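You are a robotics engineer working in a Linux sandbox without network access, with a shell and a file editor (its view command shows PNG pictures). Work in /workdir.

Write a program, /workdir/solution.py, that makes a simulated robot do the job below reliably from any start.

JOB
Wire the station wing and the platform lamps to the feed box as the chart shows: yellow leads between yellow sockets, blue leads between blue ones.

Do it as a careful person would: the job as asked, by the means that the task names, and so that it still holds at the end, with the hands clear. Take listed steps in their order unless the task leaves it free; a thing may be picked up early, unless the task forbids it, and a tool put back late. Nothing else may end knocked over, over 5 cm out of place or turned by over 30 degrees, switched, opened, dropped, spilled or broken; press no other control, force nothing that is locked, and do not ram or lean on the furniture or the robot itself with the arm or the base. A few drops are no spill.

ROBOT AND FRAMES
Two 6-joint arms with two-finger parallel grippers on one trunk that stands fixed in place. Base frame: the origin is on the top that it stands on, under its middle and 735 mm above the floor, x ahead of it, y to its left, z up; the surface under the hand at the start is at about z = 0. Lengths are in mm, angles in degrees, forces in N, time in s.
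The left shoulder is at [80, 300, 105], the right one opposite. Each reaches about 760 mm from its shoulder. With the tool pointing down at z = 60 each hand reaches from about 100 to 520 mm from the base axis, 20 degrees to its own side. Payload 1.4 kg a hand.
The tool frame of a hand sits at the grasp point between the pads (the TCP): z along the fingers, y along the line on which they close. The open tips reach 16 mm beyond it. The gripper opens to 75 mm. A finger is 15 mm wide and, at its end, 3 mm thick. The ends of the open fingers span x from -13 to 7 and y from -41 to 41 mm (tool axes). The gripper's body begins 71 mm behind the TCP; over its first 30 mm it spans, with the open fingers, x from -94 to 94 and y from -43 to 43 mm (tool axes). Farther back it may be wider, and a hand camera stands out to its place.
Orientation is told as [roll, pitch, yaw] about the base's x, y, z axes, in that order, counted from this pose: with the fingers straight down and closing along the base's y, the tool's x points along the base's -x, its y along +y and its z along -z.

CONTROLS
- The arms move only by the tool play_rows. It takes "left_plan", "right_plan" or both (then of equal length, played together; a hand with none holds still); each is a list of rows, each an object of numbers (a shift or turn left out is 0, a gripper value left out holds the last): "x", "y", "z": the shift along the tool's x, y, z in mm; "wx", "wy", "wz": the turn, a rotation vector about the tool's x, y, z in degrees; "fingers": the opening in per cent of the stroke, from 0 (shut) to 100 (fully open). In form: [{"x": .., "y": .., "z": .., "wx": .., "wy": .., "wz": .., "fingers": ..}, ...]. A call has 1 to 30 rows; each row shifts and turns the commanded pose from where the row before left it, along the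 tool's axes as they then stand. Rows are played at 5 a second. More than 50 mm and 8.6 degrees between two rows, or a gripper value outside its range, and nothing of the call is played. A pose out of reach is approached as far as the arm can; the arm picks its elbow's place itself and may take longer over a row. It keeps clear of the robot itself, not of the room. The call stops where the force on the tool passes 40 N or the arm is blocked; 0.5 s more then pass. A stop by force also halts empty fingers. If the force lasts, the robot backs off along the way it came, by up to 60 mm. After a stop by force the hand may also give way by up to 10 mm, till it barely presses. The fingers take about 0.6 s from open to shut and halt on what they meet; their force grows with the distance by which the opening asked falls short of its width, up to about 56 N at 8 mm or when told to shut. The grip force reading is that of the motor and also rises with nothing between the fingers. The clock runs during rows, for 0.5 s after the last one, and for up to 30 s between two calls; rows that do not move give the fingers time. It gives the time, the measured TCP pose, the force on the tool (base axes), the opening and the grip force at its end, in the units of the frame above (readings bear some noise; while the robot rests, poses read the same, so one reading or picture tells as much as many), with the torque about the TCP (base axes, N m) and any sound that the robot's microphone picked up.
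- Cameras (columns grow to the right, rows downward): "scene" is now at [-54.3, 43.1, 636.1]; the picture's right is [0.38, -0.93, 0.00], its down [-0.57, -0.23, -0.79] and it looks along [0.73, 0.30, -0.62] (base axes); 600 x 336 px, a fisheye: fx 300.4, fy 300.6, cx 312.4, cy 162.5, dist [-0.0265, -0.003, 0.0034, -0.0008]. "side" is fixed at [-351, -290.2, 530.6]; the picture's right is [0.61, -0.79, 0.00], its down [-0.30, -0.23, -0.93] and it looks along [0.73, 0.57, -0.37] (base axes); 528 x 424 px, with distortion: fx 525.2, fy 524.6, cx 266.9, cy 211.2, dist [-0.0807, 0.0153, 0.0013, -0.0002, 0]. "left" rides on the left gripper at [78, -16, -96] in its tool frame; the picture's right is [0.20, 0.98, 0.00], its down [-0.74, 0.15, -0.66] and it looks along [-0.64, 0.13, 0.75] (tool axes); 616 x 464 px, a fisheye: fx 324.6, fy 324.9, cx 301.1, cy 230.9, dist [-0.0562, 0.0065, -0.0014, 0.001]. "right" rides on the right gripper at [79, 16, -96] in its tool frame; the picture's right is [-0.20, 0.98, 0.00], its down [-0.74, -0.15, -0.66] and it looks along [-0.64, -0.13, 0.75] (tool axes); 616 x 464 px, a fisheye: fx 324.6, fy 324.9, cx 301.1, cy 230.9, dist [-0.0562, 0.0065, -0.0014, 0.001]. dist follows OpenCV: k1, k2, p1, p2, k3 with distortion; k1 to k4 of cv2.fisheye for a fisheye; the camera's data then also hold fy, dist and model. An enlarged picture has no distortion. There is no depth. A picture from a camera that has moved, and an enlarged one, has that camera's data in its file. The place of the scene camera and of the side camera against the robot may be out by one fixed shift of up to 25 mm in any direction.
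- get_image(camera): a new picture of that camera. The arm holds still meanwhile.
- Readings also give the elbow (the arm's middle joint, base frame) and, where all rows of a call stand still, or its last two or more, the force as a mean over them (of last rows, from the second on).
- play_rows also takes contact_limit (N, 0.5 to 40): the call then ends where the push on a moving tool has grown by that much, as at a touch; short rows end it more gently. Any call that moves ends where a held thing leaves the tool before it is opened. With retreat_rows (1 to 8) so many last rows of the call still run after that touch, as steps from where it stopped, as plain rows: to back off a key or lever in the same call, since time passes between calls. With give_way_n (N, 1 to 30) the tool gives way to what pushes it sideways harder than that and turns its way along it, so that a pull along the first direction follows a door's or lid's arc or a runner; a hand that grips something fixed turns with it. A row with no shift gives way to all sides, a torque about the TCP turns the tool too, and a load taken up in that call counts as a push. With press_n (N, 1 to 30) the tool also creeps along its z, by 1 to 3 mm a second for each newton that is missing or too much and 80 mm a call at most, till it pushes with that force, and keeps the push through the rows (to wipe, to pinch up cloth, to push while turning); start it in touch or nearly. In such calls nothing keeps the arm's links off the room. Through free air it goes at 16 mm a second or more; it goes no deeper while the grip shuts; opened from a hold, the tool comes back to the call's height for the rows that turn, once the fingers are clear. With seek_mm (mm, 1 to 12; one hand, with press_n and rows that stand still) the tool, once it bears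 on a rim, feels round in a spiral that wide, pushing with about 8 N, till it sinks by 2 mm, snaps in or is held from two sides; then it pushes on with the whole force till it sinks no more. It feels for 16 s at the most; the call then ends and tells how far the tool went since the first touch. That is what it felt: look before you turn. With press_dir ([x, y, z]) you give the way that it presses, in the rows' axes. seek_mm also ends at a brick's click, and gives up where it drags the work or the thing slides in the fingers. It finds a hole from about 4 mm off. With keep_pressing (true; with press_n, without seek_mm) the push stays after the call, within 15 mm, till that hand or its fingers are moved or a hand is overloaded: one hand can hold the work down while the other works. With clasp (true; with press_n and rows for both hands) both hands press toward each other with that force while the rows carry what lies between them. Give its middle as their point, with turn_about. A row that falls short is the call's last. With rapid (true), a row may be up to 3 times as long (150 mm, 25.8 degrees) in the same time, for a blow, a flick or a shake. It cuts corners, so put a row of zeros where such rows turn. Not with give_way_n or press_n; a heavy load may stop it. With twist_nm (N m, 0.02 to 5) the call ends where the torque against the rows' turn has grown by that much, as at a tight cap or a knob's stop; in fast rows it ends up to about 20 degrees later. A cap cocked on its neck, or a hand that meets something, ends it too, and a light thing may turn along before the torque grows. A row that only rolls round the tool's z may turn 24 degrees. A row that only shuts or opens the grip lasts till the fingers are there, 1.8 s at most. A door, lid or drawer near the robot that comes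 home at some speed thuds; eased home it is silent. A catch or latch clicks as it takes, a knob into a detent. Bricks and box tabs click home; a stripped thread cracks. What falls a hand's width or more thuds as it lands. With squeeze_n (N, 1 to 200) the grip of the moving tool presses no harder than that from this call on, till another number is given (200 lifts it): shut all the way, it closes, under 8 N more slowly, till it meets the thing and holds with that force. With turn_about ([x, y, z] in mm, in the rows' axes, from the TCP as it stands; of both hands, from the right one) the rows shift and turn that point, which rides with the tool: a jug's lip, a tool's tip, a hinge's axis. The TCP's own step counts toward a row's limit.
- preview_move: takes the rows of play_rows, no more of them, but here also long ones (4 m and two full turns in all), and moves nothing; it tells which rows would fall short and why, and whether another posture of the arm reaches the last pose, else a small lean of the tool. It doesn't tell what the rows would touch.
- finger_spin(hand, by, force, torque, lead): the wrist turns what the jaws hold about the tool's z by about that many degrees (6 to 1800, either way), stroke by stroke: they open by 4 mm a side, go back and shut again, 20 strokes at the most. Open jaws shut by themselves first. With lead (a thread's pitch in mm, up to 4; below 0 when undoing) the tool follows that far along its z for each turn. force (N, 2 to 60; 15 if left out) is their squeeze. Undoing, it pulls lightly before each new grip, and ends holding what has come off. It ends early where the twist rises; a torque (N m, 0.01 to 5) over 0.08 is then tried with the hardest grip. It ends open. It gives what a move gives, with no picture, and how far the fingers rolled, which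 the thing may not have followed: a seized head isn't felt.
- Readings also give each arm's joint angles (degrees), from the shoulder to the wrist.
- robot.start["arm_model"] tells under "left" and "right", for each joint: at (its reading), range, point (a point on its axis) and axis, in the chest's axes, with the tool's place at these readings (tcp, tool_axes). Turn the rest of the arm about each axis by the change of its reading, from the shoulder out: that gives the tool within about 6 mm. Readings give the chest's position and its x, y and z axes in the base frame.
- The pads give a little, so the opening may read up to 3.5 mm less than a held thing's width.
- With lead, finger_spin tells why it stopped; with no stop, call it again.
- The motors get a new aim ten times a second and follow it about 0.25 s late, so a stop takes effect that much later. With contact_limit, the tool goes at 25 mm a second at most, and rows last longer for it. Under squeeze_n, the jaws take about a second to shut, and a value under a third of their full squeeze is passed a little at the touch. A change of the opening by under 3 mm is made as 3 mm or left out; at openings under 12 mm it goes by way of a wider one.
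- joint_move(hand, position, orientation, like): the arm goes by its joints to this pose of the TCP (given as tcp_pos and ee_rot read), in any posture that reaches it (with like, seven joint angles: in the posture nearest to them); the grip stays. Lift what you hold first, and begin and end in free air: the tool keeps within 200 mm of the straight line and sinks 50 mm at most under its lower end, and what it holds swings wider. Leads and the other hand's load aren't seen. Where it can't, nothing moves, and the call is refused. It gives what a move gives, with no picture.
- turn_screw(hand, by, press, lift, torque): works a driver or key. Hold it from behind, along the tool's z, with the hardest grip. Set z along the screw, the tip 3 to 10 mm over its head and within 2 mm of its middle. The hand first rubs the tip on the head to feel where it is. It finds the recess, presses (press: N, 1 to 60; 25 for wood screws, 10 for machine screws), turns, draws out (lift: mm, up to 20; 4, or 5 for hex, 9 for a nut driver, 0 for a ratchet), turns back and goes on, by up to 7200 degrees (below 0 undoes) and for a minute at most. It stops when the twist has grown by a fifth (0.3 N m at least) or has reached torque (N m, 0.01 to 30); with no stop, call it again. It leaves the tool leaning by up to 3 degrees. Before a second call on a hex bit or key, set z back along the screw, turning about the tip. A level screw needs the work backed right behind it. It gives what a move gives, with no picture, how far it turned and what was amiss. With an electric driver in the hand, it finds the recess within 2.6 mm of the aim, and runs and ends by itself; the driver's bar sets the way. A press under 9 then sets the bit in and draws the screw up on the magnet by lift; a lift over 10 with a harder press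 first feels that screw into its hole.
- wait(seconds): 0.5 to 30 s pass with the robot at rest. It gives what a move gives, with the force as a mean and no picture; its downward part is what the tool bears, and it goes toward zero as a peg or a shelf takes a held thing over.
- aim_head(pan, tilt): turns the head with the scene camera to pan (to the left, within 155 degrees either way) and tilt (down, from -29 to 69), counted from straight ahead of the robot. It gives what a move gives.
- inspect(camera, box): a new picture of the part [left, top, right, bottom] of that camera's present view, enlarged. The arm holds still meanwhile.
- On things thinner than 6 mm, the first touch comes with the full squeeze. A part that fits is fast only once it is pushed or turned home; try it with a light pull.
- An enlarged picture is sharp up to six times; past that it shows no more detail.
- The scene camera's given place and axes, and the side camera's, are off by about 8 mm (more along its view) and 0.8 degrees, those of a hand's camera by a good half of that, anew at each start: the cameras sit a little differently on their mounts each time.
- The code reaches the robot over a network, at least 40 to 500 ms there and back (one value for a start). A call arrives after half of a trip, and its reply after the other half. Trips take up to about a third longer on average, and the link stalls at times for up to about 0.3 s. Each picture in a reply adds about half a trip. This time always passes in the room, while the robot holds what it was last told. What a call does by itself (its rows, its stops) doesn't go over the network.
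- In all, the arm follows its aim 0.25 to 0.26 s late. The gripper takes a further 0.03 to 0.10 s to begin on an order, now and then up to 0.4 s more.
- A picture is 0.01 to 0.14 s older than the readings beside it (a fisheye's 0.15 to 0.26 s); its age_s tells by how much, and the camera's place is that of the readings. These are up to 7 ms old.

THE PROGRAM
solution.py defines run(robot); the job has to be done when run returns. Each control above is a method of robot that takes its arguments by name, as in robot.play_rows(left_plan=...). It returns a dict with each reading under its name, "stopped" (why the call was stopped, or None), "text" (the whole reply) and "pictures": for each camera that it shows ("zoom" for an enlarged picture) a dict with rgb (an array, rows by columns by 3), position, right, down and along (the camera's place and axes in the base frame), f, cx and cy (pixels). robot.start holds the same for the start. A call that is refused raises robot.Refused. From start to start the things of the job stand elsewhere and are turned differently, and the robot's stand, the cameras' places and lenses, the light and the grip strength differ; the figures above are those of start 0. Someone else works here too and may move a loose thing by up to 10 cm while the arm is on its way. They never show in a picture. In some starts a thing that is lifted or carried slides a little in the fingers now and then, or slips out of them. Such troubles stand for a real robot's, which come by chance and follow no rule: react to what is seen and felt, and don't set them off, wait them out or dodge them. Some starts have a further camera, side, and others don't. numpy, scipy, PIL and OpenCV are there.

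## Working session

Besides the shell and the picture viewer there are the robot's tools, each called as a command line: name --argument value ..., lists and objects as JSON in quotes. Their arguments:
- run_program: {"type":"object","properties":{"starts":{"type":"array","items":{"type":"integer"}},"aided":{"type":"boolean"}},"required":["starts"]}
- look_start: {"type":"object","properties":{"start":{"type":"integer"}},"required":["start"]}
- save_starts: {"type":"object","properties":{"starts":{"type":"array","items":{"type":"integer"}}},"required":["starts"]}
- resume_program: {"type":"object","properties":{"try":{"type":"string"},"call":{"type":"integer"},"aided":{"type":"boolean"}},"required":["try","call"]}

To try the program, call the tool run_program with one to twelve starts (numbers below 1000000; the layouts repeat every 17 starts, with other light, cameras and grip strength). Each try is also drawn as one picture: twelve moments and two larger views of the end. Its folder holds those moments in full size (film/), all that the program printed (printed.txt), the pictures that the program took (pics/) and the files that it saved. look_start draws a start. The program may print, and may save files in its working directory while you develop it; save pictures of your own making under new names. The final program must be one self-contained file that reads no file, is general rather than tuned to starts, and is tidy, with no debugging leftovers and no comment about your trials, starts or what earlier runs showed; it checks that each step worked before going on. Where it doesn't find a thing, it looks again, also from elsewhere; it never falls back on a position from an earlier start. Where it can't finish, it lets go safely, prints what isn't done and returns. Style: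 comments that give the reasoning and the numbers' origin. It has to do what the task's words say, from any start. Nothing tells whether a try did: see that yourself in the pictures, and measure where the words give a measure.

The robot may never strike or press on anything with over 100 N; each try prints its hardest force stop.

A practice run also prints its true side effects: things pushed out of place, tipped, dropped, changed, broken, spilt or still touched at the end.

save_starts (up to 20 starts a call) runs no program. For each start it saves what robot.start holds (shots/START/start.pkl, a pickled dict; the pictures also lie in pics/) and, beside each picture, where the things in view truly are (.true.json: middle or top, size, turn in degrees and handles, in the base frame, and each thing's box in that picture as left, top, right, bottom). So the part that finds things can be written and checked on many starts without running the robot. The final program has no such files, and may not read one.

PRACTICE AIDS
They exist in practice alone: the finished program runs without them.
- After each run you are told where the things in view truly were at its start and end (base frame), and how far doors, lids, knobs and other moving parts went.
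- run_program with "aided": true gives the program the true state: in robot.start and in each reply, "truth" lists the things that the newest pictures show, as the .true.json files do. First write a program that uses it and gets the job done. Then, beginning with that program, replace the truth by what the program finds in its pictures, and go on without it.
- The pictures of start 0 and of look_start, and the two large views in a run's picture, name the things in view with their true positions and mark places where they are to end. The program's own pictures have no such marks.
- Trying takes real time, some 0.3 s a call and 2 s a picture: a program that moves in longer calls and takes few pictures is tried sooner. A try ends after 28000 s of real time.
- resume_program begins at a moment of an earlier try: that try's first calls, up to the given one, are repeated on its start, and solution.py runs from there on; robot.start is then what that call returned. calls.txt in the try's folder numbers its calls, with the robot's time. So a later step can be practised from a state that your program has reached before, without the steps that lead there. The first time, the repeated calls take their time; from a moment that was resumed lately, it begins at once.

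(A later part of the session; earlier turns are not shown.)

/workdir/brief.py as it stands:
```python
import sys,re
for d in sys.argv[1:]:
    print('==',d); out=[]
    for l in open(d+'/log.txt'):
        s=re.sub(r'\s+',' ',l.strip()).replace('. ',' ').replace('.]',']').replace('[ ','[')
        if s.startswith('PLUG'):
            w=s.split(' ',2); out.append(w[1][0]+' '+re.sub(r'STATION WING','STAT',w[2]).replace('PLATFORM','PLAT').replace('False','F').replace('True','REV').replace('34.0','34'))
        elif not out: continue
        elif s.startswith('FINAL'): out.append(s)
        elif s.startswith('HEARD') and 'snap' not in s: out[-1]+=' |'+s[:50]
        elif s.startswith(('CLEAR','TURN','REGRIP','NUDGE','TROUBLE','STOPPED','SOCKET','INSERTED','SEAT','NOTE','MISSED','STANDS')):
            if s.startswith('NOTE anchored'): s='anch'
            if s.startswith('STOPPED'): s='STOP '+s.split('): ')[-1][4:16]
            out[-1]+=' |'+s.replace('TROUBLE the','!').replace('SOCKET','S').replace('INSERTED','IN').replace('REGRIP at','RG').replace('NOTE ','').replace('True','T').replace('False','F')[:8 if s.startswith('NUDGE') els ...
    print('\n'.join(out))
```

run_program --starts '[137,140,145,147,149,151,138,148,136,139,141,144]'

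```text
start 137: the program ran to its end; ended at 1023 s after 717 calls; force stops 0; side effects: none; picture: runs/031_start137/film.png
truly, at the start (base frame, mm): yellow lead middle [569.0, 508.0, 2.0]; yellow plug middle [450.0, 409.0, 6.0], turned 137.0 degrees; yellow plug middle [480.0, 382.0, 6.0], turned 137.0 degrees; yellow lead middle [291.0, 66.0, 3.0]; yellow plug middle [369.0, 181.0, 6.0], turned 164.0 degrees; yellow plug middle [407.0, 171.0, 6.0], turned 164.0 degrees; blue lead middle [578.0, 371.0, 2.0]; blue plug middle [473.0, 276.0, 6.0], turned 114.0 degrees; blue plug middle [486.0, 241.0, 6.0], turned 122.0 degrees; blue lead middle [258.0, 116.0, 2.0]; blue plug middle [294.0, 266.0, 6.0], turned 159.0 degrees; blue plug middle [331.0, 252.0, 6.0], turned 159.0 degrees; scatter jar middle [543.0, -168.0, 396.0], turned -147.0 degrees; wiring chart middle [665.0, 34.0, 133.0], turned -135.0 degrees; model goods van middle [556.0, -153.0, 527.0], turned 43.0 degrees; scatter jar middle [618.0, -93.0, 396.0], turned -138.0 degrees
truly, at the end (base frame, mm): yellow lead middle [571.0, 300.0, 60.0]; yellow plug middle [446.0, 147.0, 52.0], turned 87.0 degrees; yellow plug middle [653.0, 354.0, 52.0], turned 77.0 degrees; yellow lead middle [421.0, 152.0, 56.0]; yellow plug middle [556.0, 258.0, 52.0], turned -136.0 degrees; yellow plug middle [349.0, 50.0, 52.0], turned -136.0 degrees; blue lead middle [541.0, 276.0, 56.0]; blue plug middle [421.0, 123.0, 52.0], turned 86.0 degrees; blue plug middle [629.0, 330.0, 52.0], turned 49.0 degrees; blue lead middle [397.0, 122.0, 62.0]; blue plug middle [532.0, 233.0, 52.0], turned -136.0 degrees; blue plug middle [325.0, 26.0, 52.0], turned -136.0 degrees; scatter jar middle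 [543.0, -168.0, 396.0], turned -147.0 degrees; model goods van middle [556.0, -153.0, 527.0], turned 43.0 degrees; scatter jar middle [618.0, -93.0, 396.0], turned -138.0 degrees
All eight plugs are home.

start 140: the program ran to its end; ended at 974 s after 610 calls; force stops 0; side effects: none; picture: runs/031_start140/film.png
truly, at the start (base frame, mm): yellow lead middle [261.0, 655.0, 2.0]; yellow plug middle [225.0, 504.0, 6.0], turned 174.0 degrees; yellow plug middle [265.0, 500.0, 6.0], turned 174.0 degrees; yellow lead middle [347.0, 164.0, 2.0]; yellow plug middle [333.0, 308.0, 6.0], turned -163.0 degrees; yellow plug middle [372.0, 319.0, 6.0], turned -163.0 degrees; blue lead middle [350.0, 573.0, 2.0]; blue plug middle [339.0, 439.0, 6.0], turned 149.0 degrees; blue plug middle [352.0, 418.0, 6.0], turned 142.0 degrees; blue lead middle [205.0, 195.0, 2.0]; blue plug middle [198.0, 349.0, 6.0], turned 175.0 degrees; blue plug middle [237.0, 346.0, 6.0], turned 175.0 degrees
truly, at the end (base frame, mm): yellow lead middle [368.0, 494.0, 42.0]; yellow plug middle [411.0, 319.0, 52.0], turned 131.0 degrees; yellow plug middle [411.0, 612.0, 52.0], turned 90.0 degrees; yellow lead middle [392.0, 290.0, 62.0]; yellow plug middle [411.0, 475.0, 52.0], turned -91.0 degrees; yellow plug middle [411.0, 182.0, 52.0], turned -91.0 degrees; blue lead middle [375.0, 475.0, 51.0]; blue plug middle [411.0, 285.0, 52.0], turned 132.0 degrees; blue plug middle [411.0, 578.0, 52.0], turned 86.0 degrees; blue lead middle [394.0, 268.0, 65.0]; blue plug middle [411.0, 441.0, 52.0], turned -91.0 degrees; blue plug middle [411.0, 148.0, 52.0], turned -91.0 degrees; scatter jar middle [703.0, 271.0, 396.0], turned -93.0 degrees; scatter jar middle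 [703.0, 377.0, 396.0], turned -84.0 degrees; model goods van middle [702.0, 323.0, 527.0], turned 90.0 degrees; scatter jar middle [703.0, 165.0, 396.0], turned -102.0 degrees
All eight plugs are home.

start 145: the program ran to its end; ended at 1111 s after 792 calls; force stops 0; side effects: none; picture: runs/031_start145/film.png
truly, at the start (base frame, mm): yellow lead middle [517.0, 423.0, 2.0]; yellow plug middle [367.0, 383.0, 6.0], turned 112.0 degrees; yellow plug middle [383.0, 347.0, 6.0], turned 112.0 degrees; yellow lead middle [251.0, 59.0, 2.0]; yellow plug middle [361.0, 168.0, 6.0], turned 127.0 degrees; yellow plug middle [385.0, 136.0, 6.0], turned 127.0 degrees; blue lead middle [640.0, 383.0, 16.0]; blue plug middle [509.0, 322.0, 6.0], turned 131.0 degrees; blue plug middle [536.0, 291.0, 6.0], turned 131.0 degrees; blue lead middle [194.0, 199.0, 2.0]; blue plug middle [294.0, 317.0, 6.0], turned 132.0 degrees; blue plug middle [321.0, 287.0, 6.0], turned 132.0 degrees; scatter jar middle [543.0, -168.0, 396.0], turned -147.0 degrees; wiring chart middle [648.0, 31.0, 133.0], turned -135.0 degrees; model goods van middle [556.0, -153.0, 527.0], turned 43.0 degrees; scatter jar middle [618.0, -93.0, 396.0], turned -138.0 degrees
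truly, at the end (base frame, mm): yellow lead middle [534.0, 293.0, 50.0]; yellow plug middle [445.0, 147.0, 52.0], turned 91.0 degrees; yellow plug middle [653.0, 354.0, 52.0], turned 49.0 degrees; yellow lead middle [410.0, 135.0, 63.0]; yellow plug middle [556.0, 258.0, 52.0], turned -136.0 degrees; yellow plug middle [349.0, 50.0, 52.0], turned -141.0 degrees; blue lead middle [553.0, 278.0, 65.0]; blue plug middle [421.0, 123.0, 52.0], turned 78.0 degrees; blue plug middle [629.0, 330.0, 52.0], turned 107.0 degrees; blue lead middle [399.0, 120.0, 66.0]; blue plug middle [532.0, 233.0, 52.0], turned -76.0 degrees; blue plug middle [325.0, 26.0, 52.0], turned -135.0 degrees; scatter jar middle [543.0, -168.0, 396.0], turned -147.0 degrees; model goods van middle [556.0, -153.0, 527.0], turned 43.0 degrees; scatter jar middle [618.0, -93.0, 396.0], turned -138.0 degrees
All eight plugs are home.

start 147: the program ran to its end; ended at 1051 s after 816 calls; force stops 1, the hardest at 40 N; side effects: none; picture: runs/031_start147/film.png
truly, at the start (base frame, mm): yellow lead middle [560.0, 513.0, 2.0]; yellow plug middle [458.0, 396.0, 6.0], turned 146.0 degrees; yellow plug middle [491.0, 374.0, 6.0], turned 146.0 degrees; yellow lead middle [219.0, 123.0, 2.0]; yellow plug middle [362.0, 183.0, 6.0], turned 105.0 degrees; yellow plug middle [372.0, 144.0, 6.0], turned 105.0 degrees; blue lead middle [532.0, 394.0, 2.0]; blue plug middle [402.0, 309.0, 6.0], turned 131.0 degrees; blue plug middle [428.0, 279.0, 6.0], turned 131.0 degrees; blue lead middle [217.0, 255.0, 2.0]; blue plug middle [324.0, 367.0, 6.0], turned 129.0 degrees; blue plug middle [349.0, 336.0, 6.0], turned 129.0 degrees; scatter jar middle [543.0, -168.0, 396.0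], turned -147.0 degrees; wiring chart middle [649.0, 28.0, 133.0], turned -135.0 degrees; model goods van middle [556.0, -153.0, 527.0], turned 43.0 degrees; scatter jar middle [618.0, -93.0, 396.0], turned -138.0 degrees
truly, at the end (base frame, mm): yellow lead middle [560.0, 290.0, 51.0]; yellow plug middle [446.0, 147.0, 52.0], turned -94.0 degrees; yellow plug middle [653.0, 354.0, 52.0], turned 51.0 degrees; yellow lead middle [407.0, 129.0, 62.0]; yellow plug middle [556.0, 258.0, 52.0], turned -118.0 degrees; yellow plug middle [349.0, 50.0, 52.0], turned -135.0 degrees; blue lead middle [539.0, 259.0, 58.0]; blue plug middle [422.0, 123.0, 52.0], turned 144.0 degrees; blue plug middle [629.0, 330.0, 52.0], turned 47.0 degrees; blue lead middle [383.0, 137.0, 42.0]; blue plug middle [531.0, 233.0, 54.0], turned -141.0 degrees; blue plug middle [325.0, 26.0, 52.0], turned -136.0 degrees; scatter jar middle [543.0, -168.0, 396.0], turned -147.0 degrees; model goods van middle [556.0, -153.0, 527.0], turned 43.0 degrees; scatter jar middle [618.0, -93.0, 396.0], turned -138.0 degrees
Not plugged in: blue at LAMPS

start 149: the program ran to its end; ended at 1377 s after 859 calls; force stops 0; side effects: none; picture: runs/031_start149/film.png
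truly, at the start (base frame, mm): yellow lead middle [475.0, 542.0, 2.0]; yellow plug middle [400.0, 407.0, 6.0], turned 158.0 degrees; yellow plug middle [437.0, 392.0, 6.0], turned 158.0 degrees; yellow lead middle [265.0, 55.0, 2.0]; yellow plug middle [350.0, 159.0, 6.0], turned 165.0 degrees; yellow plug middle [389.0, 149.0, 6.0], turned 165.0 degrees; blue lead middle [537.0, 498.0, 2.0]; blue plug middle [498.0, 348.0, 6.0], turned 173.0 degrees; blue plug middle [538.0, 344.0, 6.0], turned 173.0 degrees; blue lead middle [352.0, 187.0, 2.0]; blue plug middle [444.0, 279.0, 6.0], turned 162.0 degrees; blue plug middle [482.0, 267.0, 6.0], turned 162.0 degrees; scatter jar middle [543.0, -168.0, 396.0], turned -147.0 degrees; wiring chart middle [648.0, 31.0, 133.0], turned -135.0 degrees; model goods van middle [556.0, -153.0, 527.0], turned 43.0 degrees; scatter jar middle [618.0, -93.0, 396.0], turned -138.0 degrees
truly, at the end (base frame, mm): yellow lead middle [576.0, 302.0, 40.0]; yellow plug middle [580.0, 101.0, 20.0], turned 169.0 degrees; yellow plug middle [653.0, 354.0, 52.0], turned 48.0 degrees; yellow lead middle [413.0, 153.0, 53.0]; yellow plug middle [556.0, 257.0, 52.0], turned -135.0 degrees; yellow plug middle [349.0, 50.0, 52.0], turned -136.0 degrees; blue lead middle [520.0, 283.0, 50.0]; blue plug middle [421.0, 123.0, 52.0], turned 55.0 degrees; blue plug middle [629.0, 330.0, 52.0], turned 48.0 degrees; blue lead middle [406.0, 131.0, 65.0]; blue plug middle [532.0, 234.0, 52.0], turned -136.0 degrees; blue plug middle [325.0, 26.0, 52.0], turned -136.0 degrees; scatter jar middle [543.0, -168.0, 396.0], turned -147.0 degrees; model goods van middle [556.0, -153.0, 527.0], turned 43.0 degrees; scatter jar middle [618.0, -93.0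, 396.0], turned -138.0 degrees
Not plugged in: yellow at WING

start 151: the program ran to its end; ended at 1154 s after 817 calls; force stops 0; side effects: none; picture: runs/031_start151/film.png
truly, at the start (base frame, mm): yellow lead middle [547.0, 475.0, 2.0]; yellow plug middle [414.0, 396.0, 6.0], turned 129.0 degrees; yellow plug middle [439.0, 364.0, 6.0], turned 129.0 degrees; yellow lead middle [344.0, 161.0, 4.0]; yellow plug middle [390.0, 303.0, 6.0], turned 154.0 degrees; yellow plug middle [426.0, 285.0, 6.0], turned 154.0 degrees; blue lead middle [631.0, 432.0, 2.0]; blue plug middle [514.0, 347.0, 6.0], turned 115.0 degrees; blue plug middle [531.0, 311.0, 6.0], turned 115.0 degrees; blue lead middle [297.0, 101.0, 2.0]; blue plug middle [402.0, 214.0, 6.0], turned 129.0 degrees; blue plug middle [428.0, 183.0, 6.0], turned 129.0 degrees; scatter jar middle [543.0, -168.0, 396.0], turned -147.0 degrees; wiring chart middle [629.0, 0.0, 133.0], turned -134.0 degrees; model goods van middle [556.0, -153.0, 527.0], turned 43.0 degrees; scatter jar middle [618.0, -93.0, 396.0], turned -138.0 degrees
truly, at the end (base frame, mm): yellow lead middle [554.0, 243.0, 77.0]; yellow plug middle [445.0, 147.0, 52.0], turned -176.0 degrees; yellow plug middle [653.0, 354.0, 52.0], turned 63.0 degrees; yellow lead middle [414.0, 145.0, 60.0]; yellow plug middle [556.0, 258.0, 52.0], turned -144.0 degrees; yellow plug middle [349.0, 50.0, 52.0], turned -135.0 degrees; blue lead middle [571.0, 270.0, 65.0]; blue plug middle [421.0, 123.0, 52.0], turned 53.0 degrees; blue plug middle [629.0, 330.0, 54.0], turned 65.0 degrees; blue lead middle [398.0, 133.0, 49.0]; blue plug middle [532.0, 234.0, 52.0], turned -135.0 degrees; blue plug middle [325.0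, 26.0, 52.0], turned -137.0 degrees; scatter jar middle [543.0, -168.0, 396.0], turned -147.0 degrees; model goods van middle [556.0, -153.0, 527.0], turned 43.0 degrees; scatter jar middle [618.0, -93.0, 396.0], turned -138.0 degrees
All eight plugs are home.

start 138: the program ran to its end; ended at 1034 s after 824 calls; force stops 0; side effects: none; picture: runs/031_start138/film.png
truly, at the start (base frame, mm): yellow lead middle [517.0, 452.0, 2.0]; yellow plug middle [386.0, 371.0, 6.0], turned 129.0 degrees; yellow plug middle [411.0, 340.0, 6.0], turned 129.0 degrees; yellow lead middle [258.0, 97.0, 2.0]; yellow plug middle [358.0, 215.0, 6.0], turned 132.0 degrees; yellow plug middle [385.0, 185.0, 6.0], turned 132.0 degrees; blue lead middle [575.0, 396.0, 2.0]; blue plug middle [449.0, 311.0, 6.0], turned 123.0 degrees; blue plug middle [471.0, 277.0, 6.0], turned 123.0 degrees; blue lead middle [117.0, 154.0, 2.0]; blue plug middle [253.0, 227.0, 6.0], turned 111.0 degrees; blue plug middle [267.0, 190.0, 6.0], turned 111.0 degrees; scatter jar middle [543.0, -168.0, 396.0], turned -147.0 degrees; wiring chart middle [641.0, 22.0, 133.0], turned -136.0 degrees; model goods van middle [556.0, -153.0, 527.0], turned 43.0 degrees; scatter jar middle [618.0, -93.0, 396.0], turned -138.0 degrees
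truly, at the end (base frame, mm): yellow lead middle [564.0, 253.0, 76.0]; yellow plug middle [446.0, 147.0, 52.0], turned 54.0 degrees; yellow plug middle [653.0, 354.0, 54.0], turned 41.0 degrees; yellow lead middle [412.0, 134.0, 64.0]; yellow plug middle [556.0, 258.0, 52.0], turned -136.0 degrees; yellow plug middle [349.0, 50.0, 52.0], turned -136.0 degrees; blue lead middle [571.0, 278.0, 67.0]; blue plug middle [421.0, 123.0, 52.0], turned -33.0 degrees; blue plug middle [629.0, 330.0, 54.0], turned 60.0 degrees; blue lead middle [401.0, 120.0, 65.0]; blue plug middle [532.0, 234.0, 53.0], turned -80.0 degrees; blue plug middle [325.0, 26.0, 52.0], turned -136.0 degrees; scatter jar middle [543.0, -168.0, 396.0], turned -147.0 degrees; model goods van middle [556.0, -153.0, 527.0], turned 43.0 degrees; scatter jar middle [618.0, -93.0, 396.0], turned -138.0 degrees
Not plugged in: blue at STATION WING, yellow at STATION WING

start 148: the program ran to its end; ended at 782 s after 560 calls; force stops 0; side effects: none; picture: runs/031_start148/film.png
truly, at the start (base frame, mm): yellow lead middle [148.0, 565.0, 2.0]; yellow plug middle [185.0, 415.0, 6.0], turned -158.0 degrees; yellow plug middle [222.0, 430.0, 6.0], turned -158.0 degrees; yellow lead middle [280.0, 206.0, 3.0]; yellow plug middle [313.0, 348.0, 6.0], turned 167.0 degrees; yellow plug middle [348.0, 351.0, 6.0], turned 164.0 degrees; blue lead middle [326.0, 648.0, 2.0]; blue plug middle [294.0, 497.0, 6.0], turned 175.0 degrees; blue plug middle [333.0, 493.0, 6.0], turned 175.0 degrees; blue lead middle [282.0, 183.0, 3.0]; blue plug middle [209.0, 321.0, 6.0], turned -166.0 degrees; blue plug middle [249.0, 332.0, 6.0], turned -162.0 degrees
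truly, at the end (base frame, mm): yellow lead middle [378.0, 495.0, 49.0]; yellow plug middle [411.0, 319.0, 52.0], turned 130.0 degrees; yellow plug middle [411.0, 612.0, 52.0], turned 91.0 degrees; yellow lead middle [394.0, 287.0, 62.0]; yellow plug middle [411.0, 475.0, 52.0], turned -90.0 degrees; yellow plug middle [411.0, 182.0, 52.0], turned -90.0 degrees; blue lead middle [380.0, 478.0, 53.0]; blue plug middle [411.0, 285.0, 52.0], turned 115.0 degrees; blue plug middle [411.0, 578.0, 52.0], turned 91.0 degrees; blue lead middle [396.0, 270.0, 63.0]; blue plug middle [411.0, 441.0, 52.0], turned -89.0 degrees; blue plug middle [411.0, 148.0, 52.0], turned -91.0 degrees; scatter jar middle [703.0, 459.0, 396.0], turned -75.0 degrees
All eight plugs are home.

start 136: the program ran to its end; ended at 712 s after 580 calls; force stops 0; side effects: none; picture: runs/031_start136/film.png
truly, at the start (base frame, mm): yellow lead middle [552.0, 424.0, 3.0]; yellow plug middle [402.0, 391.0, 6.0], turned 114.0 degrees; yellow plug middle [415.0, 352.0, 6.0], turned 111.0 degrees; yellow lead middle [331.0, 86.0, 16.0]; yellow plug middle [389.0, 219.0, 6.0], turned 161.0 degrees; yellow plug middle [427.0, 205.0, 6.0], turned 161.0 degrees; blue lead middle [569.0, 482.0, 3.0]; blue plug middle [507.0, 344.0, 6.0], turned 153.0 degrees; blue plug middle [541.0, 328.0, 6.0], turned 159.0 degrees; blue lead middle [248.0, 166.0, 2.0]; blue plug middle [283.0, 316.0, 6.0], turned 159.0 degrees; blue plug middle [321.0, 302.0, 6.0], turned 159.0 degrees; scatter jar middle [543.0, -168.0, 396.0], turned -147.0 degrees; model goods van middle [556.0, -153.0, 527.0], turned 43.0 degrees; wiring chart middle [640.0, 8.0, 133.0], turned -135.0 degrees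; scatter jar middle [618.0, -93.0, 396.0], turned -138.0 degrees
truly, at the end (base frame, mm): yellow lead middle [540.0, 284.0, 64.0]; yellow plug middle [446.0, 147.0, 52.0], turned 87.0 degrees; yellow plug middle [652.0, 354.0, 52.0], turned 59.0 degrees; yellow lead middle [412.0, 136.0, 69.0]; yellow plug middle [556.0, 258.0, 52.0], turned 15.0 degrees; yellow plug middle [349.0, 50.0, 52.0], turned -136.0 degrees; blue lead middle [542.0, 272.0, 52.0]; blue plug middle [422.0, 123.0, 52.0], turned -125.0 degrees; blue plug middle [629.0, 330.0, 52.0], turned 51.0 degrees; blue lead middle [393.0, 123.0, 61.0]; blue plug middle [532.0, 234.0, 52.0], turned -134.0 degrees; blue plug middle [325.0, 26.0, 52.0], turned -136.0 degrees; scatter jar middle [543.0, -168.0, 396.0], turned -147.0 degrees; model goods van middle [556.0, -153.0, 527.0], turned 43.0 degrees; scatter jar middle [618.0, -93.0, 396.0], turned -138.0 degrees
All eight plugs are home.

start 139: the program ran to its end; ended at 879 s after 669 calls; force stops 1, the hardest at 40 N; side effects: none; picture: runs/031_start139/film.png
truly, at the start (base frame, mm): yellow lead middle [492.0, 466.0, 2.0]; yellow plug middle [369.0, 372.0, 6.0], turned 135.0 degrees; yellow plug middle [397.0, 344.0, 6.0], turned 135.0 degrees; yellow lead middle [262.0, 58.0, 2.0]; yellow plug middle [349.0, 172.0, 6.0], turned 156.0 degrees; yellow plug middle [385.0, 156.0, 6.0], turned 156.0 degrees; blue lead middle [562.0, 360.0, 2.0]; blue plug middle [437.0, 292.0, 6.0], turned 105.0 degrees; blue plug middle [447.0, 253.0, 6.0], turned 105.0 degrees; blue lead middle [224.0, 166.0, 2.0]; blue plug middle [287.0, 307.0, 6.0], turned 148.0 degrees; blue plug middle [321.0, 287.0, 6.0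], turned 148.0 degrees; scatter jar middle [543.0, -168.0, 396.0], turned -147.0 degrees; wiring chart middle [622.0, 1.0, 133.0], turned -135.0 degrees; model goods van middle [556.0, -153.0, 527.0], turned 43.0 degrees; scatter jar middle [618.0, -93.0, 396.0], turned -138.0 degrees
truly, at the end (base frame, mm): yellow lead middle [539.0, 293.0, 48.0]; yellow plug middle [446.0, 147.0, 52.0], turned 84.0 degrees; yellow plug middle [653.0, 354.0, 52.0], turned 44.0 degrees; yellow lead middle [404.0, 134.0, 56.0]; yellow plug middle [556.0, 258.0, 52.0], turned -138.0 degrees; yellow plug middle [349.0, 50.0, 52.0], turned -136.0 degrees; blue lead middle [534.0, 282.0, 51.0]; blue plug middle [421.0, 123.0, 52.0], turned 86.0 degrees; blue plug middle [629.0, 330.0, 52.0], turned 42.0 degrees; blue lead middle [399.0, 121.0, 64.0]; blue plug middle [532.0, 234.0, 52.0], turned -136.0 degrees; blue plug middle [325.0, 26.0, 52.0], turned -135.0 degrees; scatter jar middle [543.0, -168.0, 396.0], turned -147.0 degrees; model goods van middle [556.0, -153.0, 527.0], turned 43.0 degrees; scatter jar middle [618.0, -93.0, 396.0], turned -138.0 degrees
All eight plugs are home.

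start 141: the program ran to its end; ended at 903 s after 574 calls; force stops 0; side effects: none; picture: runs/031_start141/film.png
truly, at the start (base frame, mm): yellow lead middle [453.0, 457.0, 2.0]; yellow plug middle [335.0, 357.0, 6.0], turned 138.0 degrees; yellow plug middle [364.0, 330.0, 6.0], turned 138.0 degrees; yellow lead middle [255.0, 71.0, 2.0]; yellow plug middle [359.0, 187.0, 6.0], turned 137.0 degrees; yellow plug middle [383.0, 153.0, 6.0], turned 139.0 degrees; blue lead middle [620.0, 402.0, 2.0]; blue plug middle [487.0, 323.0, 6.0], turned 128.0 degrees; blue plug middle [511.0, 291.0, 6.0], turned 128.0 degrees; blue lead middle [307.0, 143.0, 3.0]; blue plug middle [388.0, 277.0, 6.0], turned 140.0 degrees; blue plug middle [417.0, 249.0, 6.0], turned 143.0 degrees; scatter jar middle [543.0, -168.0, 396.0], turned -147.0 degrees; wiring chart middle [660.0, 38.0, 133.0], turned -133.0 degrees; model goods van middle [556.0, -153.0, 527.0], turned 43.0 degrees; scatter jar middle [618.0, -93.0, 396.0], turned -138.0 degrees
truly, at the end (base frame, mm): yellow lead middle [549.0, 303.0, 49.0]; yellow plug middle [446.0, 147.0, 52.0], turned 86.0 degrees; yellow plug middle [653.0, 354.0, 52.0], turned 52.0 degrees; yellow lead middle [413.0, 150.0, 62.0]; yellow plug middle [555.0, 257.0, 52.0], turned -136.0 degrees; yellow plug middle [349.0, 50.0, 52.0], turned -136.0 degrees; blue lead middle [523.0, 274.0, 57.0]; blue plug middle [421.0, 123.0, 52.0], turned 55.0 degrees; blue plug middle [629.0, 330.0, 52.0], turned 51.0 degrees; blue lead middle [388.0, 125.0, 58.0]; blue plug middle [532.0, 234.0, 52.0], turned -140.0 degrees; blue plug middle [325.0, 26.0, 52.0], turned -136.0 degrees; scatter jar middle [543.0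, -168.0, 396.0], turned -147.0 degrees; model goods van middle [556.0, -153.0, 527.0], turned 43.0 degrees; scatter jar middle [618.0, -93.0, 396.0], turned -138.0 degrees
All eight plugs are home.

start 144: the program ran to its end; ended at 1131 s after 809 calls; force stops 0; side effects: none; picture: runs/031_start144/film.png
truly, at the start (base frame, mm): yellow lead middle [539.0, 557.0, 2.0]; yellow plug middle [456.0, 427.0, 6.0], turned 155.0 degrees; yellow plug middle [492.0, 410.0, 6.0], turned 155.0 degrees; yellow lead middle [280.0, 104.0, 2.0]; yellow plug middle [385.0, 218.0, 6.0], turned 130.0 degrees; yellow plug middle [411.0, 188.0, 6.0], turned 130.0 degrees; blue lead middle [571.0, 401.0, 2.0]; blue plug middle [446.0, 310.0, 6.0], turned 133.0 degrees; blue plug middle [473.0, 281.0, 6.0], turned 133.0 degrees; blue lead middle [203.0, 208.0, 2.0]; blue plug middle [304.0, 325.0, 6.0], turned 132.0 degrees; blue plug middle [331.0, 295.0, 6.0], turned 132.0 degrees; scatter jar middle [543.0, -168.0, 396.0], turned -147.0 degrees; wiring chart middle [648.0, 31.0, 133.0], turned -135.0 degrees; model goods van middle [556.0, -153.0, 527.0], turned 43.0 degrees; scatter jar middle [618.0, -93.0, 396.0], turned -138.0 degrees
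truly, at the end (base frame, mm): yellow lead middle [546.0, 290.0, 58.0]; yellow plug middle [446.0, 147.0, 52.0], turned -96.0 degrees; yellow plug middle [653.0, 354.0, 52.0], turned 53.0 degrees; yellow lead middle [409.0, 130.0, 63.0]; yellow plug middle [556.0, 258.0, 52.0], turned -137.0 degrees; yellow plug middle [349.0, 50.0, 52.0], turned -135.0 degrees; blue lead middle [542.0, 269.0, 54.0]; blue plug middle [421.0, 123.0, 52.0], turned 87.0 degrees; blue plug middle [629.0, 330.0, 52.0], turned 51.0 degrees; blue lead middle [386.0, 138.0, 42.0]; blue plug middle [531.0, 233.0, 54.0], turned -123.0 degrees; blue plug middle [325.0, 26.0, 52.0], turned -137.0 degrees; scatter jar middle [543.0, -168.0, 396.0], turned -147.0 degrees; model goods van middle [556.0, -153.0, 527.0], turned 43.0 degrees; scatter jar middle [618.0, -93.0, 396.0], turned -138.0 degrees
Not plugged in: blue at LAMPS
```

```bash
cd /workdir && python3 brief.py runs/031_start{147,144,138,151,149} | sed -E 's/ \|STANDS [-0-9.]+ [0-9.]+//g' | cut -c1-230
```

```text
== runs/031_start147
y PLAT [-52 -118 6] 60 (-25, REV, 0) 4.7 27.6 |TURN to [-170 -100 6] 100
y PLAT [-170 -99 5] 102 (34, F, 0) 20.0 74.1 |S -197.8 0 |IN T 14.1 137.6
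b STAT [-106 21 6] -95 (15, F, 0) 18.4 141.4 |RG [-90 -40 6] -85 |S 197.8 0 |IN T 13.9 224.2
y STAT [-129 133 6] -79 (5, F, 0) 18.5 228.2 |RG [-190 60 6] -59 |S 231.8 5 |IN T 13.9 317.6
b WING [-55 243 6] -137 (-25, F, 0) 5.3 321.6 |CLEAR to [-270 180 6] 173
b PLAT [-202 0 6] 84 (5, REV, 0) 18.5 379.3 |TURN to [-170 -40 6] 104
b PLAT [-170 -37 5] 102 (34, F, 0) 20.0 426.7 |S -231.8 0 |IN T 13.8 486.6
y WING [-181 123 6] -123 (5, F, 0) 20.0 490.3 |RG [-110 80 6] -53 |! plug does not sit well in the fing
y WING [-112 80 6] -81 (15, F, 0) 20.0 562.1 |RG [-90 40 6] -61 |S -60.95 40 |IN T 13.7 642.6
b WING [-274 185 5] -172 (15, F, 0) 20.0 646.4 |RG [-290 120 6] -172 |S -94.95 40 |IN T 13.9 732.9
b LAMPS [-237 1 6] 122 (34, F, 0) 20.0 736.6 |S 60.95 0 |IN F 11.9 802.9 |SEAT 60.95 11.9 26 0 |STOP force on the |SEATED T 12 854.9 |anch |SEAT 60.95 12 26 0 |SEATED F 12.6 922.5
y LAMPS [-92 -94 6] 84 (5, F, -2) 20.0 925.9 |RG [-130 -60 6] 94 |S 94.95 0 |MISSED [-1.43 -1.68 0.02] |IN T 13.7 1029.5 |search 1 |search 2 |search 3
FINAL [('Sb', 13.9), ('Wb', 13.9), ('Lb', 12.6), ('Pb', 13.8), ('Sy', 13.9), ('Wy', 13.7), ('Ly', 13.7), ('Py', 14.1)]
== runs/031_start144
y PLAT [-54 -60 5] 85 (15, F, 0) 12.0 27.6 |RG [-130 -80 6] 85 |S -197.8 0 |IN T 13.9 120.4
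b STAT [-76 55 6] -92 (5, F, 0) 18.3 124.1 |RG [-150 -20 6] -82 |S 197.8 0 |IN T 14.1 233.9 |anch
y STAT [-154 159 6] -70 (5, F, 0) 18.6 238.8 |RG [-190 60 6] -60 |! plug is not in the fingers |anch
b PLAT [-186 -41 5] 87 (5, REV, 0) 18.5 307.7 |TURN to [-170 -40 6] 107
b PLAT [-170 -41 5] 102 (34, F, 0) 20.0 357.4 |S -231.8 0 |IN T 13.9 425.9
y STAT [-190 62 6] -68 (15, F, 0) 17.0 429.9 |RG [-190 20 6] -68 |S 231.8 5 |IN T 13.4 511.4
y WING [-199 126 6] -124 (5, F, 0) 20.0 515.3 |RG [-250 160 6] 176 |! plug is not in the fingers |anch
y WING [-261 160 5] -159 (15, F, 0) 20.0 579.4 |RG [-290 160 6] -179 |S -60.95 40 |IN T 13.8 670.3
b WING [-117 54 6] -88 (15, F, 0) 20.0 674.2 |RG [-90 20 6] -68 |! plug is not in the fingers
b WING [-87 20 6] -81 (15, F, 0) 20.0 737.0 |RG [-90 0 6] -71 |S -94.95 40 |IN T 13.8 829.1
b LAMPS [-222 -41 6] 120 (34, F, 0) 20.0 832.9 |S 60.95 0 |IN T 12.6 919.7 |SEAT 60.95 12.6 26 0 |SEATED F 12.6 990.4 |anch |SEAT 60.95 12.6 26 0 |SEATED F 12.6 1044.3
y LAMPS [-94 -57 5] 85 (34, F, -2) 20.0 1048.0 |S 94.95 0 |IN T 13.7 1107.2 |search 1 |search 2 |search 3
FINAL [('Sb', 14.1), ('Wb', 13.8), ('Lb', 12.6), ('Pb', 13.9), ('Sy', 13.4), ('Wy', 13.8), ('Ly', 13.7), ('Py', 13.9)]
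== runs/031_start138
y PLAT [-70 -80 5] 88 (34, F, 0) 8.6 26.8 |S -197.8 0 |IN T 13.9 85.2
b STAT [-74 51 6] -102 (5, F, 0) 14.3 88.9 |RG [-170 -100 6] -102 |S 197.8 0 |IN T 12.7 186.2 |SEAT 197.8 12.7 26 45 |STOP arm was bloc |["1 (row 1: the arm can't take that  |SEATED F 12.7 261.4 |anch |SEAT 197.8 12.7 26 45 |STOP 
b PLAT [-158 -160 6] 66 (15, F, 0) 18.5 349.8 |RG [-150 -120 6] 86 |S -231.8 0 |IN T 13.8 435.5
y STAT [-160 53 6] -96 (-5, F, 0) 4.2 439.2 |RG [-210 -40 6] -96 |S 231.8 5 |IN T 13.0 540.2 |SEAT 231.8 13.0 21 25 |STOP arm was bloc |["1 (row 1: the arm can't take that  |SEATED F 13.0 612.9 |anch |SEAT 231.8 13.0 21 25 |STOP a
y WING [-209 55 6] -120 (15, F, 0) 20.0 698.1 |RG [-270 100 6] -170 |S -60.95 40 |IN T 13.8 778.3
b WING [-132 49 6] -66 (34, F, 0) 20.0 781.8 |S -94.95 40 |IN T 13.8 849.4
b LAMPS [-199 -141 5] 118 (34, F, 0) 20.0 853.1 |S 60.95 0 |IN T 13.8 920.0
y LAMPS [-110 -79 5] 93 (34, F, 0) 20.0 923.7 |S 94.95 0 |MISSED [0.24 -2.05 0.1 ] |IN T 13.6 1014.7 |search 1 |search 2 |search 3
FINAL [('Sb', 12.7), ('Wb', 13.8), ('Lb', 13.8), ('Pb', 13.8), ('Sy', 13.0), ('Wy', 13.8), ('Ly', 13.6), ('Py', 13.9)]
== runs/031_start151
b STAT [-55 117 6] -110 (-15, F, 0) 10.3 25.2 |! plug is not in the fingers
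b PLAT [-39 -52 5] 84 (15, F, -2) 0.9 62.5 |NUDGE 12 |unseen blue PLATFORM
b STAT [-57 118 6] -112 (-15, F, 0) 12.2 97.8 |RG [-210 -100 6] -112 |S 197.8 0 |STOP held thing l |IN F 8.6 189.6 |anch |unseen blue PLATFORM |SEAT 197.8 8.6 21 45 |STOP arm was bloc |SEATED T 12 240.3 |anch |unseen blue PLATFORM
y PLAT [-111 20 5] 110 (15, F, 0) 14.2 282.0 |RG [-210 20 6] 120 |S -197.8 0 |IN F 13.8 390.5
b PLAT [-49 -51 5] 92 (-5, F, 0) 6.4 394.6 |RG [-190 -80 6] 102 |S -231.8 0 |IN T 14.0 478.7
y STAT [-158 90 6] -97 (5, F, 0) 17.4 482.5 |RG [-90 0 6] -47 |S 231.8 10 |IN T 14.3 574.3
y WING [-209 94 6] -122 (5, F, 0) 20.0 578.3 |RG [-270 160 6] 168 |S -60.95 40 |! plug has slid in the fingers
y WING [-274 156 5] -145 (5, F, 0) 20.0 660.3 |RG [-290 140 6] 175 |! plug does not sit well in the fing
b WING [-114 104 6] -84 (5, F, 0) 20.0 730.0 |RG [-110 60 6] -54 |S -94.95 40 |IN T 13.9 820.5
y WING [-273 133 6] -166 (15, F, 0) 20.0 824.2 |RG [-290 100 6] -176 |S -60.95 25 |IN F 14.0 926.2
b LAMPS [-79 -48 5] 85 (34, F, 0) 18.8 930.1 |S 60.95 0 |MISSED [0.7 1.39 -0.84] |IN F 12.0 1026.3 |SEAT 60.95 12.0 26 0 |SEATED T 13.5 1075.5
y LAMPS [-137 -10 5] 115 (34, F, 0) 16.5 1079.2 |S 94.95 0 |IN T 13.8 1148.0
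FINAL [('Sb', 15.1), ('Wb', 13.9), ('Lb', 13.5), ('Pb', 14.0), ('Sy', 14.3), ('Wy', 14.0), ('Ly', 13.8), ('Py', 13.8)]
== runs/031_start149
b PLAT [-57 46 5] 115 (-15, F, 0) 6.0 30.7 |RG [-150 40 6] 125 |S -231.8 0 |IN T 13.8 138.4
b STAT [-76 145 5] -52 (5, F, 0) 18.4 142.4 |RG [-110 -20 6] -52 |S 197.8 0 |IN T 14.1 246.6
y PLAT [-40 -102 6] 120 (25, REV, 2) 1.3 250.7 |NUDGE 15
y PLAT [-58 -105 5] 128 (-25, F, 2) 2.0 293.0 |NUDGE 12
y PLAT [-58 -105 5] 127 (-15, F, 0) 4.3 338.5 |RG [-190 -80 6] 127 |! plug does not sit well in the fing
y STAT [-180 108 6] -67 (15, F, 0) 18.4 415.1 |RG [-150 80 6] -57 |S 231.8 0 |IN T 14.0 531.8
y PLAT [-185 -82 5] 133 (34, F, 0) 9.3 536.2 |S -197.8 0 |IN T 13.2 605.9
y WING [-211 91 6] -126 (15, F, 0) 20.0 610.0 |RG [-270 140 6] -176 |S -60.95 40 |STOP held thing l |! hand met something over the socket |anch |unseen yellow WING
b WING [-108 106 6] -100 (-25, F, 0) 20.0 698.0 |RG [-110 60 6] -60 |S -94.95 40 |! plug has slid in the fingers |unseen yellow WING
b WING [-106 62 6] -89 (5, F, 0) 2.9 793.6 |RG [-130 0 6] -79 |S -94.95 40 |IN T 13.7 903.6 |unseen yellow WING
b LAMPS [-88 25 5] 113 (15, F, 0) 5.7 907.4 |RG [-130 60 6] 113 |S 60.95 0 |HEARD ['heard: thud'] 965.2 |STOP held thing l |! way to the socket is blocked |anch |unseen yellow WING
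b LAMPS [-101 56 5] 125 (15, F, 0) 5.7 984.9 |! plug is not in the fingers |unseen yellow WING
y LAMPS [-91 -116 5] 140 (5, F, 0) 11.5 1029.0 |RG [-190 -60 6] 140 |S 94.95 0 |IN T 13.9 1119.3 |unseen yellow WING
b LAMPS [-98 58 5] 122 (-5, F, 0) 20.0 1123.2 |RG [-150 80 6] 122 |S 60.95 0 |IN T 13.7 1221.3 |unseen yellow WING |search 1
y WING [102 -26 55] -100 (-25, F, 0) 20.0 1233.8 |! plug is not clearly seen |unseen yellow WING |search 1 |unseen yellow WING |search 2 |unseen yellow WING |search 3
y WING [102 -26 55] -99 (-25, F, 0) 20.0 1302.3 |anch |! plug is not clearly seen |unseen yellow WING |search 1 |unseen yellow WING |search 2 |unseen yellow WING |search 3
FINAL [('Sb', 14.1), ('Wb', 13.7), ('Lb', 13.7), ('Pb', 13.8), ('Sy', 14.0), ('Wy', 0.0), ('Ly', 13.9), ('Py', 13.2)]
```

```bash
cd /workdir && python3 brief.py runs/031_start{137,140,145,148,136,139,141} | sed -E 's/ \|STANDS [-0-9.]+ [0-9.]+//g' | grep -E "==|!|anch|MISS|SEAT|STOP|unseen|left" | cut -c1-230
```

```text
== runs/031_start137
y STAT [-143 131 6] -88 (5, F, 0) 18.4 237.7 |RG [-90 100 6] -48 |S 231.8 5 |IN T 13.8 357.3 |anch
b STAT [-56 37 6] -118 (-15, F, 0) 3.9 362.2 |RG [-130 0 6] -78 |! plug does not sit well in the fing
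b WING [-85 45 6] -121 (5, F, 0) 8.7 716.2 |RG [-90 0 6] -71 |S -94.95 40 |MISSED [0.89 0.7 -1.21] |IN T 13.9 834.2
== runs/031_start140
b STAT [-58 39 6] -128 (-25, F, -2) 3.1 72.2 |RG [-150 20 6] -118 |! plug does not sit well in the fing
y WING [-186 122 6] -126 (15, F, 0) 20.0 547.2 |RG [-210 80 6] -126 |S -60.95 40 |IN T 13.5 644.0 |unseen yellow STATION WING
== runs/031_start145
b STAT [-57 110 6] -107 (-5, F, 0) 11.2 232.7 |RG [-90 -40 6] -87 |! plug does not sit well in the fing |anch
b STAT [-90 -31 6] -90 (15, F, 0) 20.0 496.9 |RG [-90 -60 6] -90 |! plug does not sit well in the fing
b STAT [-90 -56 6] -88 (34, F, 0) 13.3 564.0 |RG [-110 -80 6] -88 |! plug does not sit well in the fing
b WING [-100 109 6] -98 (-25, F, 2) 20.0 814.0 |RG [-90 20 6] -68 |! plug does not sit well in the fing
b WING [-84 15 6] -78 (15, F, 0) 20.0 889.1 |RG [-90 -20 6] -78 |S -94.95 40 |IN T 13.7 974.6 |anch
== runs/031_start148
y PLAT [-64 -32 6] 74 (34, F, 0) 9.7 33.6 |S -197.8 0 |IN T 13.8 98.9 |anch
b STAT [-78 115 6] -95 (15, F, 0) 14.0 103.8 |RG [-170 100 6] -105 |! plug does not sit well in the fing
b STAT [-169 103 6] -109 (34, F, 0) 13.6 178.1 |S 197.8 0 |IN T 14.2 249.1 |unseen blue STATION WING
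b PLAT [-162 -50 5] 108 (34, F, 0) 19.6 253.1 |S -231.8 0 |IN T 13.6 314.8 |unseen blue STATION WING
y STAT [-190 52 6] -70 (34, F, 0) 17.9 318.6 |S 231.8 0 |IN T 14.2 387.6 |unseen blue STATION WING
y WING [-226 37 6] -96 (34, F, 0) 20.0 391.8 |S -60.95 40 |IN T 13.8 449.6 |unseen blue STATION WING
b WING [-125 116 6] -100 (15, F, 0) 20.0 453.2 |RG [-130 80 6] -100 |S -94.95 40 |IN T 13.6 547.1 |unseen blue STATION WING
b LAMPS [-201 -62 5] 115 (34, F, 0) 20.0 550.9 |RG [-130 -20 6] 85 |! plug does not sit well in the fing
y LAMPS [-89 -59 5] 103 (15, F, 0) 17.0 691.7 |RG [-110 -20 6] 103 |S 94.95 0 |IN T 13.8 768.5 |unseen blue STATION WING |search 1
== runs/031_start136
b STAT [-61 136 6] -66 (-15, F, 0) 15.1 23.5 |RG [-130 -60 6] -66 |! plug does not sit well in the fing
b WING [-67 -5 6] -120 (-5, F, 0) 6.1 494.1 |RG [-90 0 6] -70 |S -94.95 40 |IN T 13.8 581.5 |anch
== runs/031_start139
y STAT [-174 46 6] -90 (15, F, 0) 18.3 222.2 |RG [-250 -20 6] -80 |S 231.8 10 |STOP force on the |IN F 4.5 301.4 |anch |SEAT 231.8 7 16 25 |SEATED T 14.6 346.1
b WING [-121 18 6] -114 (15, F, 0) 13.9 504.5 |RG [-90 -40 6] -74 |! plug does not sit well in the fing
b WING [-90 -34 6] -95 (15, F, 0) 14.8 577.0 |RG [-90 -60 6] -75 |! plug is not in the fingers
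b WING [-85 -62 6] -97 (15, F, 0) 14.2 633.3 |RG [-130 -100 6] -97 |S -94.95 40 |IN T 13.9 721.4 |anch
== runs/031_start141
b STAT [-56 89 6] -97 (-5, F, 0) 10.3 149.6 |RG [-130 40 6] -67 |S 197.8 0 |MISSED [-1.46 -1.96 -0.06] |IN T 13.9 277.8
b PLAT [-92 -13 5] 98 (15, F, 0) 15.7 281.8 |RG [-170 -40 6] 98 |S -231.8 0 |MISSED [1.19 0.39 -1.13] |IN T 14.1 408.4
```

```bash
cd /workdir && python3 piv3.py runs/031_start* | cut -c1-170 > /tmp/p.txt; wc -l /tmp/p.txt; grep BAD /tmp/p.txt; echo; grep -v BAD /tmp/p.txt | awk 'NR%3==0'
```

```text
82 /tmp/p.txt
136  BAD tilt -15 turn    0 way 208 |  -1.0 -48.0  -0.0   5.1  -0.9  -0.6 11.1 | dn   4.5 pv  -0.5  12.3 |  -1.0   1.0   1.0   5.7  -0.9  -3.8   0.9  11.4 6 7
137  BAD tilt -15 turn   40 way  83 |  -0.0 -49.0  -0.0   3.5  -0.7   3.4 11.2 | dn   0.3 pv   0.4  12.1 |   4.0   2.0   1.0   6.8  -0.7  -1.1   0.9  11.2 53 54
139  BAD tilt  15 turn   40 way  66 |   0.0 -20.0   0.0   0.9   0.3  -0.3 11.2 | dn   1.8 pv   1.2  12.0 |  19.0   0.0  -3.0   1.9  -0.1  -6.1   0.7   9.0 78 79
139  BAD tilt  15 turn   20 way  26 |  -1.0 -20.0   0.0   3.0   0.3   0.2 11.2 | dn   1.8 pv   1.1  12.0 |  84
140  BAD tilt -25 turn   10 way  94 |   4.0 -60.0   1.0   3.7  -2.7   1.5 11.3 | dn   0.2 pv   0.1  12.4 |  -4.0 -12.0  -1.0   1.1  -2.7   3.1   0.7  11.5 10 11
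144  BAD tilt   5 turn   10 way 105 |  28.0 -29.0   7.0   1.6  -0.5  -0.8 9.9 | dn   4.0 pv   0.6  11.0 |  36
144  BAD tilt   5 turn  -60 way  61 |   0.0 -30.0  -0.0   2.7  -0.4   1.9 11.2 | dn   2.2 pv   2.3  11.9 |  71
144  BAD tilt  15 turn   20 way  43 |  -1.0 -20.0   0.0   2.6  -0.2  -1.0 11.2 | dn   5.5 pv   1.0  10.3 |  90
145  BAD tilt  -5 turn   20 way 154 |  -0.0 -39.0   0.0   1.6  -0.7   3.0 11.4 | dn  -0.2 pv   0.7  12.5 |  30.0  -6.0   2.0   0.9  -0.8   1.6   0.8  10.1 37 38
145  BAD tilt  15 turn    0 way  29 |  -1.0 -20.0   0.0   2.4  -0.4   1.8 11.4 | dn  -0.4 pv   0.9  12.2 |  26.0  -8.0   2.0   0.5  -0.4   0.8   0.7  10.6 72 73
145  BAD tilt  34 turn    0 way  31 |  31.0  -7.0   2.0  -1.8  -1.4  -7.4 10.1 | dn   0.3 pv  -0.5  10.9 |  30.0  -7.0   2.0  -4.7  -0.9  -1.4   0.7  10.1 79 80
145  BAD tilt -25 turn   30 way  90 |  -4.0 -59.0  -2.0   4.1  -0.4   2.0 11.4 | dn   0.9 pv  -1.7  12.3 |  -1.0   1.0  -0.0   5.9  -0.3  -1.5   0.9  11.4 116 117
147  BAD tilt   5 turn   70 way  83 |  -0.0 -29.0  -0.0   1.8  -0.6   4.1 11.4 | dn  -1.5 pv   0.2  12.3 |  -3.0  -8.0  -0.0   3.5  -0.5   2.0   0.9  11.4 79 80
148  BAD tilt  15 turn  -10 way  93 |  -0.0 -19.0   0.0   2.9  -0.5  -0.2 11.8 | dn   2.2 pv   1.2  12.2 |   1.0  -7.0  -2.0  -0.2  -0.7  -2.2   0.8  11.8 16 17
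148  BAD tilt  34 turn  -30 way  82 |   0.0  -0.0  -0.0   6.3  -0.2   0.0 11.8 | dn  -0.5 pv   0.7  12.0 |  -0.0   2.0   0.0   5.8  -0.1   0.1   0.9  11.8 85 86
149  BAD tilt -15 turn    0 way 134 |   1.0 -49.0   1.0   2.2  -0.7   2.2 11.2 | dn  -0.6 pv   0.8  12.2 |   0.0  -7.0   0.0   1.9  -0.7   1.5   0.9  11.4 46 47
151  BAD tilt   5 turn  -40 way  23 |   0.0 -29.0  -0.0   1.4  -0.7   1.5 11.4 | dn   1.8 pv  -0.5  12.3 |  -3.0   1.0   2.0   6.7  -0.1  -2.6   0.8  11.1 91 92

136      tilt  15 turn   40 way  69 |  -0.0 -19.0   0.0   2.6  -0.3   2.4 11.4 | dn   0.0 pv   0.8  12.3 |  -0.0   1.0   0.0   4.5  -0.2  -1.5   0.9  11.4 70 71
137      tilt   5 turn   40 way  61 |  -0.0 -30.0   0.0   2.8  -0.8   0.9 11.2 | dn   2.5 pv   0.8  12.2 |  -8.0   1.0   1.0   2.5  -0.7  -2.3   0.9  11.2 36 37
137      tilt   5 turn   50 way  45 |   0.0 -30.0  -0.0   2.3  -0.7   3.5 11.4 | dn  -0.4 pv  -0.1  12.2 |  -0.0   1.0   1.0   4.3  -0.6  -0.8   0.9  11.4 106 107
138      tilt  15 turn   20 way  41 |   1.0 -19.0   0.0  -0.3  -0.3   1.0 11.3 | dn  -0.6 pv  -0.2  12.4 |   1.0   3.0   0.0  -1.1  -0.3   0.3   0.9  11.4 63 64
139      tilt -15 turn    0 way 104 |   4.0 -48.0   3.0   1.0  -0.3   2.0 11.2 | dn  -0.4 pv  -0.5  12.2 |   1.0   2.0  -0.0   0.5  -0.4   0.6   0.9  11.5 5 6
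139      tilt  15 turn  -60 way  82 |  -0.0 -20.0   0.0   0.4   0.2   1.0 11.5 | dn   1.0 pv   1.5  12.2 |   1.0   1.0  -1.0   0.8   0.1  -2.4   0.9  11.5 65 66
140      tilt -25 turn    0 way  78 |   2.0 -58.0  -0.0   1.2  -1.4   1.9 11.3 | dn   0.3 pv  -0.6  12.4 |   1.0   1.0  -1.0  -0.4  -1.6   1.2   0.8  11.7 16 17
140      tilt  -5 turn   10 way  55 |  -1.0 -40.0  -1.0   1.8  -1.1   2.7 11.3 | dn   0.7 pv   0.4  12.2 |  -1.0  -3.0  -1.0   2.1  -1.1  -0.9   0.8  11.5 81 82
141      tilt  -5 turn   30 way  89 |  -0.0 -40.0  -0.0   2.2  -1.0   2.6 11.2 | dn   0.3 pv   0.5  12.2 |  -4.0   1.0   0.0   2.3  -1.0  -0.5   0.8  11.5 21 22
141      tilt  15 turn   10 way  53 |   0.0 -19.0  -0.0   0.4  -0.4   1.8 11.5 | dn  -0.8 pv   0.4  12.2 |  -0.0   1.0  -1.0  -1.2  -0.4   0.3   0.8  11.5 79 80
144      tilt  15 turn    0 way  79 |   1.0 -19.0  -0.0   0.2  -0.8   0.9 11.4 | dn  -0.3 pv  -0.9  12.3 |  -0.0   3.0  -1.0   1.0  -0.9  -0.0   0.9  11.4 5 6
144      tilt  15 turn  -20 way  29 |   0.0 -19.0  -0.0   1.0  -0.3   0.6 11.4 | dn   1.8 pv   1.9  12.1 |   1.0  -2.0   2.0   2.5  -0.1  -3.0   0.9  11.2 77 78
145      tilt  25 turn    0 way  38 |   0.0  -9.0   0.0   0.5  -0.7   0.7 11.8 | dn  -0.3 pv   0.4  12.3 |  -0.0   3.0   0.0   0.1  -0.8  -0.2   0.9  11.5 43 44
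145      tilt  15 turn    0 way  36 |  -0.0 -20.0   0.0   2.2  -0.2   2.3 11.5 | dn  -1.5 pv   0.9  12.5 |   4.0   1.0   0.0   2.8  -0.2  -0.4   0.9  11.4 122 123
147      tilt  15 turn   20 way  46 |   0.0 -19.0  -0.0   0.5  -0.5   2.5 11.4 | dn  -1.6 pv   1.7  12.3 |  -0.0  -2.0   1.0   0.8  -0.4  -0.4   0.9  11.4 86 87
148      tilt  15 turn    0 way  36 |  -0.0 -20.0  -0.0   0.4  -0.2   1.1 11.8 | dn  -0.4 pv   2.1  12.2 |  13.0   1.0   0.0   0.0  -0.3  -1.5   0.8  11.2 70 71
149      tilt   5 turn    0 way 168 |   0.0 -29.0   0.0   1.1  -1.1   2.6 11.4 | dn  -0.7 pv   1.1  12.2 |  -1.0  -0.0   0.0   0.6  -1.1  -0.3   0.9  11.4 21 22
149      tilt -25 turn   40 way  46 |   1.0 -64.0   1.0   3.0  -0.3   2.1 11.2 | dn   0.3 pv  -0.3  12.2 |  -8.0  -5.0   1.0   2.7  -0.1   0.5   0.9  11.2 87 88
149      tilt   5 turn    0 way 114 |   1.0 -29.0   0.0   0.7  -0.2   2.4 11.4 | dn  -0.5 pv   0.1  12.2 |   0.0  -2.0   0.0   0.9  -0.2   0.0   0.9  11.4 120 121
151      tilt  15 turn   10 way  99 |   1.0 -19.0  -1.0  -0.7  -1.5   0.3 11.4 | dn   0.6 pv  -0.2  12.3 | -10.0  -4.0  -1.0  -1.0  -2.5   0.5   0.8  11.4 40 41
151      tilt   5 turn  -70 way  90 |  -0.0 -30.0  -0.0   2.1  -0.7   2.6 11.4 | dn   1.4 pv   1.6  12.0 |  31.0  -3.0  -0.0   5.4  -0.7  -1.6   0.7   9.9 82 83
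```

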